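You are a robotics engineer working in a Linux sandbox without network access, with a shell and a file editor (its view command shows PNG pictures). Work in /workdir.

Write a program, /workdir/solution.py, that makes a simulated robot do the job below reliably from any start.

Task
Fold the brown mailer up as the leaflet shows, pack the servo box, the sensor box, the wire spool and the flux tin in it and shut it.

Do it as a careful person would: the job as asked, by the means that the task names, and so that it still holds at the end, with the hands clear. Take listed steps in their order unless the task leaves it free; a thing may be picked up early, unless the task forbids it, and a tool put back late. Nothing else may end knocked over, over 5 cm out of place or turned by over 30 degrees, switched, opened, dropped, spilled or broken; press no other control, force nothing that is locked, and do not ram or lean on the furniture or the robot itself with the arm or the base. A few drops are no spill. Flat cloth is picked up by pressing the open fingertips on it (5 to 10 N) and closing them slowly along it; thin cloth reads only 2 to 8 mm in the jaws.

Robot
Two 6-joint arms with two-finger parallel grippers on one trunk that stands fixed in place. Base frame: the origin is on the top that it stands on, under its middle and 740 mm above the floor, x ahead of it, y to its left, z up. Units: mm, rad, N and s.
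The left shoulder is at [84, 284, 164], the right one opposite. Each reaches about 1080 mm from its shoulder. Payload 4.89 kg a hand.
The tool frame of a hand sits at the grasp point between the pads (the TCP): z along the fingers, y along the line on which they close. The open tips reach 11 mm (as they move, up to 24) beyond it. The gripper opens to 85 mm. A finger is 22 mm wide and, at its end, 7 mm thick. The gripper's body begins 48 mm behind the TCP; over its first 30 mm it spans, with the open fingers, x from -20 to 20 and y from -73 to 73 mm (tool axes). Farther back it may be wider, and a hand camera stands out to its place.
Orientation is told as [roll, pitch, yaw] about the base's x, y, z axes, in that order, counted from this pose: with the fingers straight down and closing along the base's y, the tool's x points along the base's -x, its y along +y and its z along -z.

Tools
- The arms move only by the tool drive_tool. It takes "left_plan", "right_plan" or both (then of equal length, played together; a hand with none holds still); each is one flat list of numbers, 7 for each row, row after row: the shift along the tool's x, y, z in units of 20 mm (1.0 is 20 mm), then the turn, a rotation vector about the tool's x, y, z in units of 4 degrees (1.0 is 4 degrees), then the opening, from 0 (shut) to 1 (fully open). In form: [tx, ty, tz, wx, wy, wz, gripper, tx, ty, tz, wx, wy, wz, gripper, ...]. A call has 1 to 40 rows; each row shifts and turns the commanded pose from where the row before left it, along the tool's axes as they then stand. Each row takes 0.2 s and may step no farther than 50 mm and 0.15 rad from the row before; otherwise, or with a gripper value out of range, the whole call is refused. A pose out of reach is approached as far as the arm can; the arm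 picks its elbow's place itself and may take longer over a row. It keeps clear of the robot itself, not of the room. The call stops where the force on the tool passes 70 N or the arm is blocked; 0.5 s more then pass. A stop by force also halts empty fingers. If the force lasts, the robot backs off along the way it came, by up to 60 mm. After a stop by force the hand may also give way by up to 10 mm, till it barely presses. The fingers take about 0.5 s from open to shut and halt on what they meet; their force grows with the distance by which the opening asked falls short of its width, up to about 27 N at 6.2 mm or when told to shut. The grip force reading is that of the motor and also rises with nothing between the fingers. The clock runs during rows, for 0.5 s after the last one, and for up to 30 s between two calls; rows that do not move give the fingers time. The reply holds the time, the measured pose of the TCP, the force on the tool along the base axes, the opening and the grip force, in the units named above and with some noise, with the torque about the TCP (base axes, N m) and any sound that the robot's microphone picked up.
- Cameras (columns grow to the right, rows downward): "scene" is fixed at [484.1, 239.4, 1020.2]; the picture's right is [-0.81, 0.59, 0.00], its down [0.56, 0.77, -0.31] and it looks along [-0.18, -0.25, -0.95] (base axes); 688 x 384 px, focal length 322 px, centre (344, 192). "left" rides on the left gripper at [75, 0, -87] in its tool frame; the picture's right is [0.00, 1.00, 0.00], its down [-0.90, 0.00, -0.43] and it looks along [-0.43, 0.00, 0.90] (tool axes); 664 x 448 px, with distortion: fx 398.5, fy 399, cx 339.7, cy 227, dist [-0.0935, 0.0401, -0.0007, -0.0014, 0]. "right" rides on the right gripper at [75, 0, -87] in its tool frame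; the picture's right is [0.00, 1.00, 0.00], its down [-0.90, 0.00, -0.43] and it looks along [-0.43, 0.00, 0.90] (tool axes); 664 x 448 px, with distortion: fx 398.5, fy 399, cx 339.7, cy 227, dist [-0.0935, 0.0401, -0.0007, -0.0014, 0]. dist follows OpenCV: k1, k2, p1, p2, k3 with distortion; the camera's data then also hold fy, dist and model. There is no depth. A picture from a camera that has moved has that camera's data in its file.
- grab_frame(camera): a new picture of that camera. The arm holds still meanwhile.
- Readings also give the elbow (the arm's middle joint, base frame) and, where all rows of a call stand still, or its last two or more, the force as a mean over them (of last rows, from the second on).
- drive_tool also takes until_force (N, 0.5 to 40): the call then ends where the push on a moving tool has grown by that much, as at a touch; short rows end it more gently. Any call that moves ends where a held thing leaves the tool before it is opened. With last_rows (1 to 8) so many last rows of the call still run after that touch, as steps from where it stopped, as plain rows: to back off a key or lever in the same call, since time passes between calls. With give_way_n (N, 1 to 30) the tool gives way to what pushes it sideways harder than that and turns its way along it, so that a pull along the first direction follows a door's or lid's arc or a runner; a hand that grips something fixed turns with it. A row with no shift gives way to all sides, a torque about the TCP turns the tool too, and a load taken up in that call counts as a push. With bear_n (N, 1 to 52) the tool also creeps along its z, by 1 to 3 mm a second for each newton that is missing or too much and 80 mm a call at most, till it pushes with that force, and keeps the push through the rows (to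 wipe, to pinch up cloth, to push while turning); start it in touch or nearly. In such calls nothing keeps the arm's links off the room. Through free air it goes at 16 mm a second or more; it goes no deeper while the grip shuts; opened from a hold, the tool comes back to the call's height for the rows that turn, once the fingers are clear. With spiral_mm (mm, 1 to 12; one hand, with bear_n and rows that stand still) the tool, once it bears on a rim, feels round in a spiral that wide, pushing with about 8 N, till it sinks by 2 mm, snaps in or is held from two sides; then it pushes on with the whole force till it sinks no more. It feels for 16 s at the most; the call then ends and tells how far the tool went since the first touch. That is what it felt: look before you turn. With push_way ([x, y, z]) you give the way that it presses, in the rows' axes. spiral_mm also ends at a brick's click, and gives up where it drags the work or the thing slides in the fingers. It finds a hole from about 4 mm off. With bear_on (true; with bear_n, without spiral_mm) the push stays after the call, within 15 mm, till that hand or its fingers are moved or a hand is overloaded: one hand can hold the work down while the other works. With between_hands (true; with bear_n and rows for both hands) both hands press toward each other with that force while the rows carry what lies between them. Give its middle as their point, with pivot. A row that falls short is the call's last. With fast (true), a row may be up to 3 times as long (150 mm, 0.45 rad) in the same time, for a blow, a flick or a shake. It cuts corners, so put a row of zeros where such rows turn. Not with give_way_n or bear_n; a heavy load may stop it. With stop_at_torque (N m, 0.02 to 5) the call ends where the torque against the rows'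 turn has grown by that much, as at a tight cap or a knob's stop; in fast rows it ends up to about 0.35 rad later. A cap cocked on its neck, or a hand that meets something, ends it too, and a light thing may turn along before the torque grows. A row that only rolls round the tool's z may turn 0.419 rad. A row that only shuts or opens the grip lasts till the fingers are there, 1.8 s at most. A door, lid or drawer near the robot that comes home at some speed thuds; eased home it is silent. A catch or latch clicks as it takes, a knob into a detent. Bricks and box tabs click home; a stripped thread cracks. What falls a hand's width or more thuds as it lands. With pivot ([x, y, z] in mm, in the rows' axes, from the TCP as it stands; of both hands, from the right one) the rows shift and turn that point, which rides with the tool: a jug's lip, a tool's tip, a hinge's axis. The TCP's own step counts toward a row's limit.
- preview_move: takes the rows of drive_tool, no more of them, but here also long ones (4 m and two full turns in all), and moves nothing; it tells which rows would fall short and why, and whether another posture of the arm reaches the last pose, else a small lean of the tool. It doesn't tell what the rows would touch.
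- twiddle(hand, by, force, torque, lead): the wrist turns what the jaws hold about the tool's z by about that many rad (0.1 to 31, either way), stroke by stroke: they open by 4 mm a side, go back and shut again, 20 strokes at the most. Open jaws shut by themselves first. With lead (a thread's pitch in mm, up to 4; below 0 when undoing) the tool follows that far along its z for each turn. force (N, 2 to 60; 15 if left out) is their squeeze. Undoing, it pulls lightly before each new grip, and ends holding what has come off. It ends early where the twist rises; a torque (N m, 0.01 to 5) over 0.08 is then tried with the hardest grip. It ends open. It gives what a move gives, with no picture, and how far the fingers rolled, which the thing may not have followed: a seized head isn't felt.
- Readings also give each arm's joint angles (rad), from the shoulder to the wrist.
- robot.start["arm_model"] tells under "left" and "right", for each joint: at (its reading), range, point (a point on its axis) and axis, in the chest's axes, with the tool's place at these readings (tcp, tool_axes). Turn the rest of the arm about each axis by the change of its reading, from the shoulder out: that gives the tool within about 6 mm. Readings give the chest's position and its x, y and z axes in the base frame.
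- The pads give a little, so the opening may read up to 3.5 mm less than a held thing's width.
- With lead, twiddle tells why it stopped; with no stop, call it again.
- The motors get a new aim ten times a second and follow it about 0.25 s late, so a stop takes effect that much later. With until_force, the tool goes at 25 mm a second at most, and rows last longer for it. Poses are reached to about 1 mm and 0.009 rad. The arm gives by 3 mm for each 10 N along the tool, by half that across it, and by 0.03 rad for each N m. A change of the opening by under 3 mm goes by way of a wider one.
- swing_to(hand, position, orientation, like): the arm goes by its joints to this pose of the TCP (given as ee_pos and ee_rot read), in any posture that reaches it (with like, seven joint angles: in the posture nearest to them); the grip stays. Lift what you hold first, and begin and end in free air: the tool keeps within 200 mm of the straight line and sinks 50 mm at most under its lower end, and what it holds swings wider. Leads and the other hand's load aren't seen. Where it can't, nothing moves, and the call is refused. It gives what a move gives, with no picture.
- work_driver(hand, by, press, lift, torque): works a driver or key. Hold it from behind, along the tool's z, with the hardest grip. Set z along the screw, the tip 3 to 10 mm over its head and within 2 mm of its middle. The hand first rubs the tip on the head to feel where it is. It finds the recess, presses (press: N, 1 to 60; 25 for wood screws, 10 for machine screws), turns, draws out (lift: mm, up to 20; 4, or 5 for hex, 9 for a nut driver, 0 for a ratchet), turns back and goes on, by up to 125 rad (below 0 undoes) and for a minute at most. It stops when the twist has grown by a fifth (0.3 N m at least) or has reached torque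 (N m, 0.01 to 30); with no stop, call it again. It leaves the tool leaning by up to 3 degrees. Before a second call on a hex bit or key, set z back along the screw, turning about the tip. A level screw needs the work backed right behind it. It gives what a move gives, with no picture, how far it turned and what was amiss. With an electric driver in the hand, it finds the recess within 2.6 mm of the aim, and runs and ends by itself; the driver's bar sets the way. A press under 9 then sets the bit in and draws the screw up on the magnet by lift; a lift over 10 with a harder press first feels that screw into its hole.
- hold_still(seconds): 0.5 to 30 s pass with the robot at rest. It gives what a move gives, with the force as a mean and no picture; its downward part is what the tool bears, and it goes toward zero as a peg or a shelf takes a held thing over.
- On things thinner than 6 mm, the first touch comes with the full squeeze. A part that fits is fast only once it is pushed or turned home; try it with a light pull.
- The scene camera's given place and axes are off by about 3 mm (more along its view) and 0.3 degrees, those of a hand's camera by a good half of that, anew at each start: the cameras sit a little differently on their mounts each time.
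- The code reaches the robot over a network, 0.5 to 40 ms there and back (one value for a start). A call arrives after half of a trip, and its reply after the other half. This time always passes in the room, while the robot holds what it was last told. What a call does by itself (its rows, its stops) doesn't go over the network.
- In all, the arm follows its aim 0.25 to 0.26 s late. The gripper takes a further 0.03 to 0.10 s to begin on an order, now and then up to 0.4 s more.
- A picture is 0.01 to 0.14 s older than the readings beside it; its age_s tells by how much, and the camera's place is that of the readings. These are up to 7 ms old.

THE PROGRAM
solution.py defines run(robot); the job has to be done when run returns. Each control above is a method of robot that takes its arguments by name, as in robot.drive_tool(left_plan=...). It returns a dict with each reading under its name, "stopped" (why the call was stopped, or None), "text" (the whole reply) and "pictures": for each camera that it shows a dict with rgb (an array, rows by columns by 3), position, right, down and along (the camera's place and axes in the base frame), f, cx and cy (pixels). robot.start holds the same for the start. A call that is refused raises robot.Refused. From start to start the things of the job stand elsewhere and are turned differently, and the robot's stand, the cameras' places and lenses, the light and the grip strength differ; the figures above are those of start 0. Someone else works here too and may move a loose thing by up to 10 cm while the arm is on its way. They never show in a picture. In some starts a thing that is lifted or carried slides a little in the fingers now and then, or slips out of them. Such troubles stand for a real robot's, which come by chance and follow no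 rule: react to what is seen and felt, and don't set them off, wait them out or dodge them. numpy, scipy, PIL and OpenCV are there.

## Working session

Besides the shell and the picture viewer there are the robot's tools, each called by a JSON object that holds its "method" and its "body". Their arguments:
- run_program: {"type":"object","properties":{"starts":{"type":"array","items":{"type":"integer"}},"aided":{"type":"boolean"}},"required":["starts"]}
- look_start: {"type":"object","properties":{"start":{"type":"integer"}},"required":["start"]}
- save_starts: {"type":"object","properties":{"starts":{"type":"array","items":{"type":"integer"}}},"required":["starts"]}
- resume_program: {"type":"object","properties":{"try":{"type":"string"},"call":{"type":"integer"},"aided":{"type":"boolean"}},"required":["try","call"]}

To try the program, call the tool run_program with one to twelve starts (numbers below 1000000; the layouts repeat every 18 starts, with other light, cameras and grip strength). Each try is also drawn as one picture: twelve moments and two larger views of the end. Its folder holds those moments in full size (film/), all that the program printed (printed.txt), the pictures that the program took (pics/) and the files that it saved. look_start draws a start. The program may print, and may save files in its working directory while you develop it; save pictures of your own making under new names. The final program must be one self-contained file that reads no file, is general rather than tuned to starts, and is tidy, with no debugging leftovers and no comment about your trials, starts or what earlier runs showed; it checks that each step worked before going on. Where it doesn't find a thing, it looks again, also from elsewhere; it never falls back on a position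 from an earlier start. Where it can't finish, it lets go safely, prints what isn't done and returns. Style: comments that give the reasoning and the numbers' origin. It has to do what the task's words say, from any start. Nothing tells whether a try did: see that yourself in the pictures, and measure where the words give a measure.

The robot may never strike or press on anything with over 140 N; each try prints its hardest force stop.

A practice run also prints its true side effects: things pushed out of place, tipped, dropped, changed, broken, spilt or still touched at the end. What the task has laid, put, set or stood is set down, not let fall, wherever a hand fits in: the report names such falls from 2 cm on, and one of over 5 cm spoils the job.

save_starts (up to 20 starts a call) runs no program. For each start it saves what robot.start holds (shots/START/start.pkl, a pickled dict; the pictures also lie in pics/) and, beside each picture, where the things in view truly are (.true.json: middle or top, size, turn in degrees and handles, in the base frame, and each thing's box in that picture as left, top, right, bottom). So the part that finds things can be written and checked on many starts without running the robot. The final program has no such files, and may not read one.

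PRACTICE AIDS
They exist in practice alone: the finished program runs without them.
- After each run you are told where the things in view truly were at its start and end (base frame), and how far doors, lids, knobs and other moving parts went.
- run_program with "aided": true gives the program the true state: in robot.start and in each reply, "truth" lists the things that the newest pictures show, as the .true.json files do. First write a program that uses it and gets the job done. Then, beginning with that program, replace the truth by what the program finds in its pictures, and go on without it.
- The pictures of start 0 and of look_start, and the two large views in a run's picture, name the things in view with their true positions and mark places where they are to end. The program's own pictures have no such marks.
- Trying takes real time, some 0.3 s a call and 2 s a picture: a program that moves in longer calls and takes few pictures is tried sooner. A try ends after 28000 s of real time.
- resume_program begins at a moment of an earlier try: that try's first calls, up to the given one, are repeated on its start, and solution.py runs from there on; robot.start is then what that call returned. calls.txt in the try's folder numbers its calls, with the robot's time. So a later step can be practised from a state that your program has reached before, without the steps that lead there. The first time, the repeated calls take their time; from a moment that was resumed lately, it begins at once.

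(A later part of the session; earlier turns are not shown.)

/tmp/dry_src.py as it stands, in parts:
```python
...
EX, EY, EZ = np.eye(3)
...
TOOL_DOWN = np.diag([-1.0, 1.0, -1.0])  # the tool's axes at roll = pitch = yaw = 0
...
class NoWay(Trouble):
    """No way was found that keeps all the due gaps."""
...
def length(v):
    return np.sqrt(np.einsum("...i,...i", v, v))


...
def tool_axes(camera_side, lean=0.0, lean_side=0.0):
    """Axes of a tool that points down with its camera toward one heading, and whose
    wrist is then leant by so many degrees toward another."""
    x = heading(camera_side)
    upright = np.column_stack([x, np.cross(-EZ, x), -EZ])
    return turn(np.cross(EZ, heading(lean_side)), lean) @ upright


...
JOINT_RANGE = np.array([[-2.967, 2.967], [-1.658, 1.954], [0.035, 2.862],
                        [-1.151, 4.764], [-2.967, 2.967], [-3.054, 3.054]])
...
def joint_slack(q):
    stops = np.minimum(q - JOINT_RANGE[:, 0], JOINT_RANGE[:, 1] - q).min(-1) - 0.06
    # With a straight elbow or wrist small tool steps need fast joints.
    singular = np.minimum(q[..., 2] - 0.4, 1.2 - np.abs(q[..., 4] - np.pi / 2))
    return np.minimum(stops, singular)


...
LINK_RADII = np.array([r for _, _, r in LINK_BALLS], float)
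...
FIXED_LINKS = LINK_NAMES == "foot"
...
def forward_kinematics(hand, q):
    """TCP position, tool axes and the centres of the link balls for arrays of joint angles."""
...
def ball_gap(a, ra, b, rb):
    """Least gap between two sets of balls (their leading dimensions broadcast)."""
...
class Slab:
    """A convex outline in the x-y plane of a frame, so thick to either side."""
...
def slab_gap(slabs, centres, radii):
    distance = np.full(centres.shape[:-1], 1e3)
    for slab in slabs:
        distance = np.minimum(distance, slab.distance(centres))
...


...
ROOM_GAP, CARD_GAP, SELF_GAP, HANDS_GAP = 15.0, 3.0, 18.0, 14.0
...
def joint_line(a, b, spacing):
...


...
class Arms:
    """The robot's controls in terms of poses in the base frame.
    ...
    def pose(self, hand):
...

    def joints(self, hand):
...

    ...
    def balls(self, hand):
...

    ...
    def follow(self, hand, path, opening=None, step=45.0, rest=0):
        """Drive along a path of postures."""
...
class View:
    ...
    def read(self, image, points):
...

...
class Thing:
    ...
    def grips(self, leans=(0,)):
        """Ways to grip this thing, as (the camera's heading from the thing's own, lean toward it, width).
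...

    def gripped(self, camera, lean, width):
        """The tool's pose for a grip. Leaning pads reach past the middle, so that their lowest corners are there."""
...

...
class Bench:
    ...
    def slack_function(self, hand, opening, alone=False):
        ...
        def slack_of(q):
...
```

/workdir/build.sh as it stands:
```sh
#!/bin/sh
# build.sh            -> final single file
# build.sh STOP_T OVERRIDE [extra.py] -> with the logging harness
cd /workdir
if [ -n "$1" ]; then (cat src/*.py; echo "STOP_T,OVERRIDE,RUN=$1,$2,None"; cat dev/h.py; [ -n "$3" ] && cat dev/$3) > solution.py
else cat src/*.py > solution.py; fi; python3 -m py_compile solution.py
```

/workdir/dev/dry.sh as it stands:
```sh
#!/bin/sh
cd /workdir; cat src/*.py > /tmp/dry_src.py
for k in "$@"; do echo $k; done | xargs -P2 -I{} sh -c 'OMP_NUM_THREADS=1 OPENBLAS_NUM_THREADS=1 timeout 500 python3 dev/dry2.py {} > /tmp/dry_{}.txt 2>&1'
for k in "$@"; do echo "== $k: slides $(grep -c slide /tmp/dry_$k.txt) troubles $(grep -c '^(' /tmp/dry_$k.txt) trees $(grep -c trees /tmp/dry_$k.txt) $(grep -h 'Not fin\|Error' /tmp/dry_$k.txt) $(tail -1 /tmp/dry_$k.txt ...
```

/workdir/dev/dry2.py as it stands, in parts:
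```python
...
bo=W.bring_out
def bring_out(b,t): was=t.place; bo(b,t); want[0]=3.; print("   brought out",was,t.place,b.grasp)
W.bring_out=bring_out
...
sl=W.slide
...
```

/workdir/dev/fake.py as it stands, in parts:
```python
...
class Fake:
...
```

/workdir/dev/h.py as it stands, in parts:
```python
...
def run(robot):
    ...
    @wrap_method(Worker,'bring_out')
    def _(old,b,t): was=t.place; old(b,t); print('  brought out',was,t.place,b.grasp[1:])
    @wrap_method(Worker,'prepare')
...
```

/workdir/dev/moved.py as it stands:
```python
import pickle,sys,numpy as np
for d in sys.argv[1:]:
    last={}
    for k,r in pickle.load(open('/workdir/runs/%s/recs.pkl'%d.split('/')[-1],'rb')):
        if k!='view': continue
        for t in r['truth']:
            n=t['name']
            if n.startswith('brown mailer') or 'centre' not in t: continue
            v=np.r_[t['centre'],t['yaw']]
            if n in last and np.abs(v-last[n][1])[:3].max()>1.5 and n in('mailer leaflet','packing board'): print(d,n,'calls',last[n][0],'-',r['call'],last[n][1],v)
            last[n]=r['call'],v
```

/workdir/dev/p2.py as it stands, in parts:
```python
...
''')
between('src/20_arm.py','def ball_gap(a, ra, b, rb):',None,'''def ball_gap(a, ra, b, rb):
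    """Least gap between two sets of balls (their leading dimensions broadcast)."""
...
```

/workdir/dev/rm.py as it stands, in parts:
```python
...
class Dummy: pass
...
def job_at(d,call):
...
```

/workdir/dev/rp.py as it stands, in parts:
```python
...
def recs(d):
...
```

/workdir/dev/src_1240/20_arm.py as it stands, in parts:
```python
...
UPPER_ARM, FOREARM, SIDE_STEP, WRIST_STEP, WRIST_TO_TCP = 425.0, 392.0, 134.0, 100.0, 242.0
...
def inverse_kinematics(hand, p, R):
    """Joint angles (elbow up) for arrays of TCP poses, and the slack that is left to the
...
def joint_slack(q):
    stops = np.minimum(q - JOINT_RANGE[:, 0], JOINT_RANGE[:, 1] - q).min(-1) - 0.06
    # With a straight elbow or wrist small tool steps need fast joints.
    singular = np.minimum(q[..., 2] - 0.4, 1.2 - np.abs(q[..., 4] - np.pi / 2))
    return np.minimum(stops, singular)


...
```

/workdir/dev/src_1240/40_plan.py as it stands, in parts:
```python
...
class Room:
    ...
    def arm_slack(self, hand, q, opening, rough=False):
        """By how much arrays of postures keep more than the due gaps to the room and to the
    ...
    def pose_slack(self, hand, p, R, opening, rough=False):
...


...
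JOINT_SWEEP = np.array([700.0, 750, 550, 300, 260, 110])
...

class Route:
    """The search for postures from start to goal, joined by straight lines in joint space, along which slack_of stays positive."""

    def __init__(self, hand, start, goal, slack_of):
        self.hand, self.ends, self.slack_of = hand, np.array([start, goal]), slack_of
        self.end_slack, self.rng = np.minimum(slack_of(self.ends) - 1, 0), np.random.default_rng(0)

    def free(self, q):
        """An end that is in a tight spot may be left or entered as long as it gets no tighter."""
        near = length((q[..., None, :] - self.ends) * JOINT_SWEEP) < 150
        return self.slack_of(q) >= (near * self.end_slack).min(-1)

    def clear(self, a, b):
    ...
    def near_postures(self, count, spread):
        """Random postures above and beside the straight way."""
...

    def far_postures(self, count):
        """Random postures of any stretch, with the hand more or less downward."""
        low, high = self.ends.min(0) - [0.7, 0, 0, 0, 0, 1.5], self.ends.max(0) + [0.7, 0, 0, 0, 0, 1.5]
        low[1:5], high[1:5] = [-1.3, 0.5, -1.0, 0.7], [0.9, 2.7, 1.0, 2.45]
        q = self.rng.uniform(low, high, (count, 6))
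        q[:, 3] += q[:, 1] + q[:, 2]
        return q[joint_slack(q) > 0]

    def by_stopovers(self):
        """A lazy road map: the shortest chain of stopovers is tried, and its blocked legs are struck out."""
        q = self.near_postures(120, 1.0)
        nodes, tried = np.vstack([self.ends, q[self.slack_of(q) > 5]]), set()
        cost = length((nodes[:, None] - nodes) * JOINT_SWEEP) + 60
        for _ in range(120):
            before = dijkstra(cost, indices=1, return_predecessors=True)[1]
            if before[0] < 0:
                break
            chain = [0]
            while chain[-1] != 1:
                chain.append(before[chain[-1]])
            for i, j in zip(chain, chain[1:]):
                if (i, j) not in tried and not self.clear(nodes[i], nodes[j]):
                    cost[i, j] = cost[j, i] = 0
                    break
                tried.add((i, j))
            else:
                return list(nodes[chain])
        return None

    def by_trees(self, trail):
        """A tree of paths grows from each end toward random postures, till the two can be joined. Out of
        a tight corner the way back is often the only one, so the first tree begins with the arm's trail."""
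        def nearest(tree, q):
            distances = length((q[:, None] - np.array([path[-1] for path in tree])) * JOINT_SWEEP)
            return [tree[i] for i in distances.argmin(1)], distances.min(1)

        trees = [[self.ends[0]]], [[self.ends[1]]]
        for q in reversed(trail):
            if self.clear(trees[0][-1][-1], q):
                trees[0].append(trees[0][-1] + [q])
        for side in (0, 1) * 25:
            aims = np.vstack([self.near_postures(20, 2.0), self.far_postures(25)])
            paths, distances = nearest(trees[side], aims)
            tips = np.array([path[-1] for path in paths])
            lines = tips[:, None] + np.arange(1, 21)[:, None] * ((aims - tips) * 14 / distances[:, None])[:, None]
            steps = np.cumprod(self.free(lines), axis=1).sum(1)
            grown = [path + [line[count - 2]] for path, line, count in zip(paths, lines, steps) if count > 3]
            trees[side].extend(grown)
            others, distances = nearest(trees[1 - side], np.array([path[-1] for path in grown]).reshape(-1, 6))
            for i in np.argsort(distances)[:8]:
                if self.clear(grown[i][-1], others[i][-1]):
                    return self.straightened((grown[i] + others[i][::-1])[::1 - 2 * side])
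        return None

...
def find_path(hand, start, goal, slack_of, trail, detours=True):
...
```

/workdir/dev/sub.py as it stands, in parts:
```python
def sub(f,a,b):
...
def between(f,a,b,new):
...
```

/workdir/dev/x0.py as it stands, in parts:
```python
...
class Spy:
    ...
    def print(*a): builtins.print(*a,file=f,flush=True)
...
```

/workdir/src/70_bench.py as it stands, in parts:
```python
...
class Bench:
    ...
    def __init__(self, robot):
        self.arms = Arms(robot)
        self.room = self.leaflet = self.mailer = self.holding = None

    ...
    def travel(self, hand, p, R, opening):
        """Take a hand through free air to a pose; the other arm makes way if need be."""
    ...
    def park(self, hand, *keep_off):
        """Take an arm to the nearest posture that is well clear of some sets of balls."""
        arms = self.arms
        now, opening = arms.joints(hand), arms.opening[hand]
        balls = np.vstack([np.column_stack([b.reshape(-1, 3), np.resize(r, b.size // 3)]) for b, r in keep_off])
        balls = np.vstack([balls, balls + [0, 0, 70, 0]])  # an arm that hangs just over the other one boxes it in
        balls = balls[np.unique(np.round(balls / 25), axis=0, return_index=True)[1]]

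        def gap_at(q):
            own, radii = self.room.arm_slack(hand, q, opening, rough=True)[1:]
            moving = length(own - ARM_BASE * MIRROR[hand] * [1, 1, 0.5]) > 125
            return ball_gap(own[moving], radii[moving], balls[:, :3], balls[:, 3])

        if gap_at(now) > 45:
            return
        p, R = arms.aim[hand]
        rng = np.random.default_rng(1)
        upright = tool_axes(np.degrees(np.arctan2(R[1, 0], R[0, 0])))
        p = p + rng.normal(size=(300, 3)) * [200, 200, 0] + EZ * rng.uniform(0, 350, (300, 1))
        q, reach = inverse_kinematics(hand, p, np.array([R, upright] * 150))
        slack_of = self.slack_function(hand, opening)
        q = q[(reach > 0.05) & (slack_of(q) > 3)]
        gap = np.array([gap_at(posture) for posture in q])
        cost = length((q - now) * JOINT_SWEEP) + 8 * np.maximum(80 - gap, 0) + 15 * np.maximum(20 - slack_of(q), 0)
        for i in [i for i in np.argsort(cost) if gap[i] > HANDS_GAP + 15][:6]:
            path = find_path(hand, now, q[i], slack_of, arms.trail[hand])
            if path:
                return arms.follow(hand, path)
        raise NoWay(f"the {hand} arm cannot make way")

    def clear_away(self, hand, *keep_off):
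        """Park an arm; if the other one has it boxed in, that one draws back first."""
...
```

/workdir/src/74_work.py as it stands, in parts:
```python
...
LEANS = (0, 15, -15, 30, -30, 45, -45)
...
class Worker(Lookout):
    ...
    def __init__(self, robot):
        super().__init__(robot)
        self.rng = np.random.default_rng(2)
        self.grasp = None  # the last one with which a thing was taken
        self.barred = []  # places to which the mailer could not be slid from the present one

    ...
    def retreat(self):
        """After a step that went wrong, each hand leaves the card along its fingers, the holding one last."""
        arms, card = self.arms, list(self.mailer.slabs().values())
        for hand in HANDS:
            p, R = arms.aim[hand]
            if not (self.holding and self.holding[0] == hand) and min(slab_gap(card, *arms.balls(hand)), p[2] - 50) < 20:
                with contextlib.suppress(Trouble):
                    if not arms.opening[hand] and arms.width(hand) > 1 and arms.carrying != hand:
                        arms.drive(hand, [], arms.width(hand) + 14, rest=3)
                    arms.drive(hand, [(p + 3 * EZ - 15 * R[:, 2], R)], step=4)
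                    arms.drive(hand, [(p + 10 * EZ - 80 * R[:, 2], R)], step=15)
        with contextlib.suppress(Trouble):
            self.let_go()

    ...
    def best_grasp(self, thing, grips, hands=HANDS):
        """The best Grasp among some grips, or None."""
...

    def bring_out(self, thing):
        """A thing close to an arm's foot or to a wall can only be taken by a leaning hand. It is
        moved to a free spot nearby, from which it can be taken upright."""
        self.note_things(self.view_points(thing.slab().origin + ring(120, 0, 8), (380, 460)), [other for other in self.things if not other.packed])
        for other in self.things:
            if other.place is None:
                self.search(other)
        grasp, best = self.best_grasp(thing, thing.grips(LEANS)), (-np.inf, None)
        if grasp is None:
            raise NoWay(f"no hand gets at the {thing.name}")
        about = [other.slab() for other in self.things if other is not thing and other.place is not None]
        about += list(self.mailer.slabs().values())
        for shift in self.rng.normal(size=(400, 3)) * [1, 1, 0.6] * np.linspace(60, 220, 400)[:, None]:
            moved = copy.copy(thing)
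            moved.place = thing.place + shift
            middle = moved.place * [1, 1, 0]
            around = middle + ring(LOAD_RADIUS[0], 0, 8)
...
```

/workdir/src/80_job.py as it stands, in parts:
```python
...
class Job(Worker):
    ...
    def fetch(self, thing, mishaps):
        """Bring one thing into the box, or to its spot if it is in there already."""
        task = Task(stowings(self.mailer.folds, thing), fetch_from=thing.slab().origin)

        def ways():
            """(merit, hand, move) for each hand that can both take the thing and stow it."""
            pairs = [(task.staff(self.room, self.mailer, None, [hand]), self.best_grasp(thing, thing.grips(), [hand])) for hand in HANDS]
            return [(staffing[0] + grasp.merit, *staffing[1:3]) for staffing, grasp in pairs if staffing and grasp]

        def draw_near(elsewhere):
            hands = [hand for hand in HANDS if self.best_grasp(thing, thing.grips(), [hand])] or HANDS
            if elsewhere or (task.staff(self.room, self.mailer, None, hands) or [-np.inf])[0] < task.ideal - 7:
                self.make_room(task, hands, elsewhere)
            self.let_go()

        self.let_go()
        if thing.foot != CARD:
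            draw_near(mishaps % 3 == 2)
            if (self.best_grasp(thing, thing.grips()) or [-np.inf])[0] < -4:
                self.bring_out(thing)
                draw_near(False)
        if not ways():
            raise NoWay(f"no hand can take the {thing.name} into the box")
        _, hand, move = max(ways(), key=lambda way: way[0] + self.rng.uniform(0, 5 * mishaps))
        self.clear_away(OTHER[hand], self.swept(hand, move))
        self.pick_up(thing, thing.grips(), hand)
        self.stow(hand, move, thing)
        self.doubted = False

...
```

```bash
cd /workdir && cat > /tmp/e.py <<'E'
from dev.sub import *
sub('src/40_plan.py','''        """An end that is in a tight spot may be left or entered as long as it gets no tighter."""
        near = length((q[..., None, :] - self.ends) * JOINT_SWEEP) < 150
        return self.slack_of(q) >= (near * self.end_slack).min(-1)
''','''        """An end that is in a tight spot may be left or entered as long as it gets no tighter, and soon wider."""
        beyond = np.maximum(length((q[..., None, :] - self.ends) * JOINT_SWEEP) - 140, 0)
        return self.slack_of(q) >= (self.end_slack + beyond / 5).min(-1).clip(max=0)
''')
between('src/40_plan.py','    def far_postures(self, count):','    def by_stopovers','')
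sub('src/40_plan.py','class Route:','''def any_postures(rng, count, low, high):
    """Random postures of any stretch, with the hand more or less downward and the first and last joints between two postures'."""
    q = rng.uniform([low[0], -1.3, 0.5, -1.0, 0.7, low[5]], [high[0], 0.9, 2.7, 1.0, 2.45, high[5]], (count, 6))
    q[:, 3] += q[:, 1] + q[:, 2]
    return q[joint_slack(q) > 0]


class Route:''')
sub('src/40_plan.py','''        for side in (0, 1) * 25:
            aims = np.vstack([self.near_postures(20, 2.0), self.far_postures(25)])''','''        wider = np.array([0.7, 0, 0, 0, 0, 1.5])
        for side in (0, 1) * 25:
            aims = np.vstack([self.near_postures(20, 2.0), any_postures(self.rng, 25, self.ends.min(0) - wider, self.ends.max(0) + wider)])''')
E
cat dev/sub.py; PYTHONPATH=. python3 /tmp/e.py; sed -n '/def near_postures/,/def by_stop/p' src/40_plan.py
cat > /tmp/a.py <<'E'
exec(open('/workdir/dev/rm.py').read())
d='054_start63'; b=job_at(d,376); a=b.arms
T={t['name']:t for k,r in recs(d) if k=='view' and r['call']<=376 for t in r['truth']}
for t in b.things: t.place=np.r_[T[t.name]['centre'][:2],T[t.name]['yaw']]
t=b.things[1]; gr=b.best_grasp(t,t.grips(LEANS)); p,R=t.gripped(*gr.grip); s,q,balls,radii=b.room.pose_slack('right',p-np.outer([0,100],R[:,2]),np.array([R,R]),gr.opening)
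print(np.degrees(q))
rng=np.random.default_rng(0); Q=any_postures(rng,20000,*JOINT_RANGE.T); sl=b.slack_function('left',a.opening['left'],alone=True)(Q); Q=Q[sl>3]; print(len(Q))
own,rr=b.room.arm_slack('left',Q,50.,rough=True)[1:]; mv=~np.r_[np.zeros(len(rr)-len(LINK_RADII),bool),FIXED_LINKS]; mv[len(rr)-len(LINK_RADII)+3]=False
B=balls.reshape(-1,3); 
for up in (0,70):
  g=ball_gap(own[:,mv],rr[mv],np.vstack([B,B+[0,0,up]]),np.tile(radii,4)); print(up,(g>29).sum(),np.histogram(np.degrees(Q[g>29,0]),np.arange(-180,181,30))[0])
sf=b.slack_function('left',a.opening['left'])
G=Q[g>29]; c=length((G-a.joints('left'))*JOINT_SWEEP)
for i in np.argsort(c)[:40:2]:
    t0=time.time(); print(np.degrees(G[i]),forward_kinematics('left',G[i])[0],g[g>29][i].round(),sf(G[i]).round(),bool(find_path('left',a.joints('left'),G[i],sf,[])),round(time.time()-t0,1))
E
python3 /tmp/a.py
```

```text
def sub(f,a,b):
    f='/workdir/'+f; s=open(f).read(); assert s.count(a)==1,(f,a,s.count(a)); open(f,'w').write(s.replace(a,b))
def between(f,a,b,new):
    f='/workdir/'+f; s=open(f).read(); assert s.count(a)==1,(f,a,s.count(a)); i=s.index(a); j=s.index(b,i+1) if b else len(s); open(f,'w').write(s[:i]+new+s[j:])
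    def near_postures(self, count, spread):
        """Random postures above and beside the straight way."""
        rng, (start, goal) = self.rng, self.ends
        p, R, _ = forward_kinematics(self.hand, start + rng.uniform(-0.3, 1.3, (count, 1)).clip(0, 1) * (goal - start))
        p = p + rng.normal(size=(count, 3)) * 60 * spread + EZ * rng.uniform(0, 200, (count, 1))
        R = Rotation.from_rotvec(rng.normal(size=(count, 3)) * 0.15 * spread).as_matrix() @ R
        q, reach = inverse_kinematics(self.hand, p, R)
        return q[reach > 0]

    def by_stopovers(self):
[[ 81.1  33.4 100.6 148.8  87.5  -9.5]
 [ 80.7  22.3 100.8 137.9  87.3 -10. ]]
2164
0 24 [ 0  0  0  2  0  0  0  0 18  4  0  0]
70 9 [0 0 0 0 0 0 0 0 7 2 0 0]
[ 77.5   8.2  51.6  62.8 136.4 -43. ] [210.2 -66.6 620.3] 40.0 -6.0 True 0.0
[ 88.5  15.9  36.9  86.5 135.2 165.7] [ 113.3 -185.2  723.3] 35.0 10.0 True 0.0
[ 86.2  -0.3  58.9   6.6 138.8 149.1] [125.8 155.8 616.5] 64.0 8.0 True 0.1
[  74.9   14.9   34.8   10.    70.  -119.5] [-60.9  35.3 589.5] 37.0 -6.0 True 0.2
[  92.3    7.4   45.1   42.5  132.8 -126.8] [ 72.6 -14.1 631.8] 42.0 -3.0 True 0.1
```

```bash
cd /workdir && cat > /tmp/e.py <<'E'
from dev.sub import *
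between('src/70_bench.py','''        p, R = arms.aim[hand]
        rng = np.random.default_rng(1)''','''        raise NoWay(f"the {hand} arm cannot make way")''','''        (p, R), rng, slack_of = arms.aim[hand], self.rng, self.slack_function(hand, opening)
        R = np.array([R, tool_axes(np.degrees(np.arctan2(R[1, 0], R[0, 0])))] * 150)
        p = p + rng.normal(size=(300, 3)) * [200, 200, 0] + EZ * rng.uniform(0, 350, (300, 1))
        for _ in range(5):
            q, reach = inverse_kinematics(hand, p, R)
            q = q[(reach > 0.05) & (slack_of(q) > 3)]
            gap = np.array([gap_at(posture) for posture in q])
            cost = length((q - now) * JOINT_SWEEP) + 8 * np.maximum(80 - gap, 0) + 15 * np.maximum(20 - slack_of(q), 0)
            for i in [i for i in np.argsort(cost) if gap[i] > HANDS_GAP + 15][:3]:
                path = find_path(hand, now, q[i], slack_of, arms.trail[hand])
                if path:
                    return arms.follow(hand, path)
            # Nothing nearby will do, so the search goes on round the clearest postures so far, and anywhere.
            q = q[np.argsort(-gap)[:15]].repeat(40, 0)
            p, R, _ = forward_kinematics(hand, np.vstack([q + 0.25 * rng.normal(size=q.shape), any_postures(rng, 2000, *JOINT_RANGE.T)]))
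''')
sub('src/70_bench.py','''        self.arms = Arms(robot)
''','''        self.arms, self.rng = Arms(robot), np.random.default_rng(2)
''')
sub('src/74_work.py','''        self.rng = np.random.default_rng(2)
''','')
sub('src/20_arm.py','''    # With a straight elbow or wrist small tool steps need fast joints.
    singular = np.minimum(q[..., 2] - 0.4, 1.2 - np.abs(q[..., 4] - np.pi / 2))
    return np.minimum(stops, singular)''','''    # With a straight elbow or wrist, or the wrist over the shoulder, small tool steps need fast joints.
    _, q2, q3, q4, q5, _ = np.moveaxis(q, -1, 0)
    outward = UPPER_ARM * np.sin(q2) + FOREARM * np.sin(q2 + q3) + WRIST_STEP * np.cos(q2 + q3 - q4)
    return np.minimum.reduce([stops, q3 - 0.4, 1.2 - np.abs(q5 - np.pi / 2), (outward - 50) / 100])''')
sub('src/74_work.py','def bring_out(self, thing):','def bring_out(self, thing, again):')
sub('src/74_work.py','''        grasp, best = self.best_grasp(thing, thing.grips(LEANS)), (-np.inf, None)
''','''        some = [grip for grip in thing.grips(LEANS) if not again or self.rng.random() < 0.5]  # a new try is to differ
        grasp, best = self.best_grasp(thing, some) or self.best_grasp(thing, thing.grips(LEANS)), (-np.inf, None)
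''')
sub('src/80_job.py','self.bring_out(thing)','self.bring_out(thing, mishaps > 1)')
sub('dev/dry2.py','def bring_out(b,t): was=t.place; bo(b,t);','def bring_out(b,t,ag): was=t.place; bo(b,t,ag);')
sub('dev/h.py','def _(old,b,t): was=t.place; old(b,t);','def _(old,b,t,ag): was=t.place; old(b,t,ag);')
E
PYTHONPATH=. python3 /tmp/e.py
cat >> dev/rm.py <<'E'
sys.path.insert(0,'/workdir/dev'); import fake,types
def make_drivable(b):
    f=fake.Fake.__new__(fake.Fake); f.S=types.SimpleNamespace(**globals()); f.l=b.arms.reply; b.arms.robot=f
def set_things(b,d,call):
    T={t['name']:t for k,r in recs(d) if k=='view' and r['call']<=call for t in r['truth']}
    for t in b.things: t.place=np.r_[T[t.name]['centre'][:2],T[t.name]['yaw']]
E
cat > /tmp/a.py <<'E'
exec(open('/workdir/dev/rm.py').read())
d='054_start63'; b0=job_at(d,376); set_things(b0,d,376)
for seed in range(8):
    b=copy.deepcopy(b0); make_drivable(b); b.rng=np.random.default_rng(seed); t0=time.time()
    t=b.things[1]; gr=b.best_grasp(t,t.grips(LEANS) if seed<6 else [(90,30,50)]); p,R=t.gripped(*gr.grip)
    try:
        b.clear_away('left',b.room.pose_slack('right',p-np.outer([0,100],R[:,2]),np.array([R,R]),gr.opening)[2:]); print(np.degrees(b.arms.joints('left')),b.arms.pose('left')[0],end=' ')
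        b.travel('right',p-100*R[:,2],R,gr.opening); print('ok',b.arms.reply['time'],round(time.time()-t0,1))
    except Trouble as e: print(e,round(time.time()-t0,1))
b0=job_at('054_start71',17)
for sh in (0,8,16,25):
  for P in ((402,391,245),(421,371,240),(414,378,297),(402,392,340)):
    b=copy.deepcopy(b0); q=inverse_kinematics('left',np.array(P,float),TOOL_DOWN)[0]
    b.room.walls=[Slab(w.origin-sh*EY,w.axes,w.outline,w.half) for w in b.room.walls]; sl=b.slack_function('left',85.,alone=True); t0=time.time()
    g=inverse_kinematics('left',np.array([400.,0,200]),TOOL_DOWN)[0]; pa=find_path('left',q,g,sl,[]); print(sh,P,sl(q).round(),pa and len(pa),round(time.time()-t0,1))
E
python3 /tmp/a.py
```

```text
[ 76.8  -0.9  50.2  12.5  97.1 -82.7] [ 10.6 175.2 592.1] ok 12.5 0.4
[ 75.5   2.7  45.4  16.1 139.9  60.6] [188.4 128.5 664.8] ok 7.4 0.3
[ 73.2   2.6  52.8  11.7  68.8 136.9] [-77.7 108.8 579.1] ok 7.200000000000001 0.6
[ 76.9  -4.1  59.   54.9  90.  167.2] [ 17.7   9.7 571.5] ok 8.0 0.7
[ 79.8   2.7  57.3 111.1  56.  114.7] [-103.  -197.4  735.7] ok 7.800000000000001 0.3
[ 70.4   3.6  49.7  68.5 123.2 -20.8] [223.2 -42.4 653.3] ok 8.8 0.3
the left arm cannot make way 1.8
the left arm cannot make way 1.8
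0 (402, 391, 245) -46.0 3 0.2
0 (421, 371, 240) -72.0 3 0.2
0 (414, 378, 297) -62.0 3 0.1
0 (402, 392, 340) -45.0 4 0.1
8 (402, 391, 245) -53.0 3 0.1
8 (421, 371, 240) -72.0 3 0.1
8 (414, 378, 297) -62.0 3 0.1
8 (402, 392, 340) -53.0 3 0.1
16 (402, 391, 245) -61.0 4 0.2
16 (421, 371, 240) -72.0 3 0.1
16 (414, 378, 297) -62.0 3 0.1
16 (402, 392, 340) -61.0 3 0.1
25 (402, 391, 245) -70.0 4 0.2
25 (421, 371, 240) -72.0 3 0.1
25 (414, 378, 297) -64.0 4 0.1
25 (402, 392, 340) -70.0 4 0.2
```

```bash
cd /workdir && cat > /tmp/a.py <<'E'
exec(open('/workdir/dev/rm.py').read())
b0=job_at('054_start71',17); rng=np.random.default_rng(0)
for P in ((402,391,245),(421,371,240),(414,378,297),(402,392,340),(268,392,263),(338,333,255)):
    b=copy.deepcopy(b0); q=inverse_kinematics('left',np.array(P,float),TOOL_DOWN)[0]; sl=b.slack_function('left',85.,alone=True); out=[]
    while len(out)<25:
        g,r=inverse_kinematics('left',rng.uniform([50,-200,120],[500,300,500]),tool_axes(rng.uniform(0,360),rng.uniform(0,30),rng.uniform(0,360)))
        if r<0 or sl(g)<0: continue
        pa=find_path('left',q,g,sl,[])
        if not pa: out.append([np.nan]*3); continue
        L=np.vstack([joint_line(u,v,10) for u,v in zip(pa,pa[1:])]); _,B,rr=b.room.arm_slack('left',L,85.); mv=np.r_[np.ones(len(rr)-len(LINK_RADII),bool),~FIXED_LINKS]
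        G=np.array([slab_gap([w],B[:,mv],rr[mv]) for w in (b.room.walls[1],b.room.walls[3],b.room.things[1])]); out.append(np.minimum(G.min(1),15)-np.minimum(G[:,0],15))
    print(P,G[:,0],np.nanmin(out,0),np.isnan(out).sum()/3)
E
python3 /tmp/a.py
```

```text
(402, 391, 245) [-29.8 -30.7  55. ] [ 0.  -0.4  0. ] 0.0
(421, 371, 240) [-19.9 -57.1  55. ] [-8.5 -1.   0. ] 0.0
(414, 378, 297) [-23.5 -47.5  55. ] [ 0.  -0.1  0. ] 0.0
(402, 392, 340) [-30.4 -30.4  55. ] [0. 0. 0.] 0.0
(268, 392, 263) [ 5.7 17.7 55. ] [ 0.  -7.3  0. ] 0.0
(338, 333, 255) [10.4 18.6 55. ] [ 0.  -0.8  0. ] 0.0
```

```bash
cd /workdir && grep -h FINAL runs/05[0-4]*/log.txt | cut -c1-220; grep -n "roll the" runs/054_start61/log.txt runs/054_start66/log.txt; grep -n "lick" runs/054_start61/rows.txt | cut -c1-250; grep -n "lick" runs/054_start66/rows.txt | cut -c1-250
```

```text
[660 t1373] FINAL front=89 back=87 lid=94 tuck=84 fe+=89 be+=89 w+=93 o+=89 t+=92 i+=87 fe-=89 be-=89 w-=94 o-=89 t-=93 i-=85
[655 t1294] FINAL front=89 back=90 lid=92 tuck=87 fe+=89 be+=89 w+=92 o+=89 t+=90 i+=88 fe-=89 be-=89 w-=92 o-=89 t-=92 i-=87
[626 t1278] FINAL front=89 back=89 lid=92 tuck=86 fe+=89 be+=89 w+=97 o+=89 t+=92 i+=86 fe-=89 be-=89 w-=97 o-=89 t-=92 i-=87
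[714 t1404] FINAL front=91 back=85 lid=96 tuck=82 fe+=89 be+=89 w+=93 o+=89 t+=90 i+=89 fe-=89 be-=89 w-=92 o-=89 t-=93 i-=86
[778 t1617] FINAL front=89 back=90 lid=92 tuck=87 fe+=89 be+=89 w+=94 o+=89 t+=94 i+=84 fe-=89 be-=89 w-=93 o-=89 t-=90 i-=88
[650 t1343] FINAL front=89 back=87 lid=94 tuck=84 fe+=89 be+=89 w+=94 o+=89 t+=90 i+=88 fe-=89 be-=89 w-=93 o-=89 t-=92 i-=86
[718 t1494] FINAL front=90 back=90 lid=92 tuck=87 fe+=89 be+=89 w+=93 o+=89 t+=92 i+=87 fe-=89 be-=89 w-=93 o-=89 t-=89 i-=89
[578 t1178] FINAL front=88 back=89 lid=92 tuck=86 fe+=89 be+=89 w+=92 o+=89 t+=92 i+=86 fe-=89 be-=89 w-=93 o-=89 t-=94 i-=85
[577 t1141] FINAL front=90 back=86 lid=96 tuck=83 fe+=89 be+=89 w+=92 o+=89 t+=92 i+=86 fe-=89 be-=89 w-=91 o-=89 t-=93 i-=85
[575 t1167] FINAL front=89 back=91 lid=91 tuck=88 fe+=89 be+=89 w+=93 o+=89 t+=91 i+=87 fe-=89 be-=89 w-=94 o-=89 t-=93 i-=86
[661 t1356] FINAL front=89 back=87 lid=95 tuck=83 fe+=89 be+=89 w+=94 o+=89 t+=92 i+=86 fe-=89 be-=89 w-=93 o-=89 t-=92 i-=86
[614 t1242] FINAL front=89 back=90 lid=91 tuck=87 fe+=89 be+=89 w+=94 o+=89 t+=92 i+=86 fe-=89 be-=89 w-=94 o-=89 t-=92 i-=87
[567 t1160] FINAL front=90 back=87 lid=94 tuck=84 fe+=89 be+=89 w+=94 o+=89 t+=91 i+=87 fe-=89 be-=89 w-=94 o-=89 t-=85 i-=94
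[646 t1283] FINAL front=90 back=88 lid=94 tuck=85 fe+=89 be+=89 w+=94 o+=89 t+=93 i+=85 fe-=89 be-=89 w-=94 o-=89 t-=90 i-=89
runs/054_start61/log.txt:90:[250 t548] roll the right side in
runs/054_start61/log.txt:103:[311 t660] roll the left side in
runs/054_start66/log.txt:101:[283 t610] roll the left side in
runs/054_start66/log.txt:115:[356 t743] roll the right side in
286: #261 r t578 [88.4  1.9 35.5] F [-5.2 -1.4 19.1] w9.1 t+=80 i+=99 H [ 2.4 -0.1  5.1] [-1.5  0.5] 0   ['heard: click, click']
351: #323 l t686 [-90.4  -0.1  35. ] F [ 8.1 -4.2 22.2] w9.1 t-=81 i-=99 H [-6.5  0.8  0.8] [-0.3  1.3] -0   ['heard: click, click']
326: #296 r t638 [-90.8 -10.6  37. ] F [-0.8  2.8 19.8] w9.5 t-=80 i-=100 H [ 1.4 -0.1  4.9] [-0.5  1.9] 0   ['heard: click, click']
399: #367 l t772 [89.8 -0.5 36. ] F [-5.4  5.  17.4] w9.1 t+=80 i+=99 H [ 3.8 -0.2  0. ] [-0.3  0.8] -0   ['heard: click, click']
```

```bash
cd /workdir
dev/dry.sh 0.3 1.3 2.3 7.3 8.3 9.3 10.3 11.3 12.3 14.3 16.3 17.3
```

```text
== 0.3: slides 6 troubles 0 trees 2  END t=919 cpu=22 pics=81
== 1.3: slides 10 troubles 0 trees 3  END t=996 cpu=35 pics=86
== 2.3: slides 5 troubles 0 trees 1  END t=973 cpu=24 pics=87
== 7.3: slides 8 troubles 0 trees 3  END t=1012 cpu=27 pics=88
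== 8.3: slides 12 troubles 0 trees 7  END t=1099 cpu=40 pics=92
== 9.3: slides 7 troubles 0 trees 2  END t=962 cpu=25 pics=89
== 10.3: slides 8 troubles 0 trees 4  END t=1028 cpu=25 pics=84
== 11.3: slides 6 troubles 0 trees 1  END t=973 cpu=25 pics=90
== 12.3: slides 6 troubles 0 trees 0  END t=908 cpu=22 pics=80
== 14.3: slides 12 troubles 0 trees 11  END t=1152 cpu=37 pics=94
== 16.3: slides 13 troubles 2 trees 1  END t=1082 cpu=53 pics=104
== 17.3: slides 8 troubles 0 trees 4  END t=923 cpu=22 pics=86
```

```bash
cd /workdir && ./build.sh 4000 0 && cat dev/rep.sh && df -h /workdir | tail -1
```

```text
#!/bin/sh
cd /workdir; date; for d in runs/$1_*; do echo == $d; grep "\] (\|FAILED\|CRASH\|END\|Not \|FINAL\|might_be.*True\|PREVIEW\|is folded" $d/log.txt | cut -c1-250; echo BAD $(grep -c BAD $d/log.txt) $(grep -m1 BAD $d/log.txt | cut -c1-150); grep "^\[[0-9]* t[0-9]*\] [a-z]" $d/log.txt | cut -d' ' -f3- | sort | uniq -c | grep -v "^ *1 "; python3 dev/moved.py $d; done
/dev/vda        252G  2.4G   79G   3% /
```

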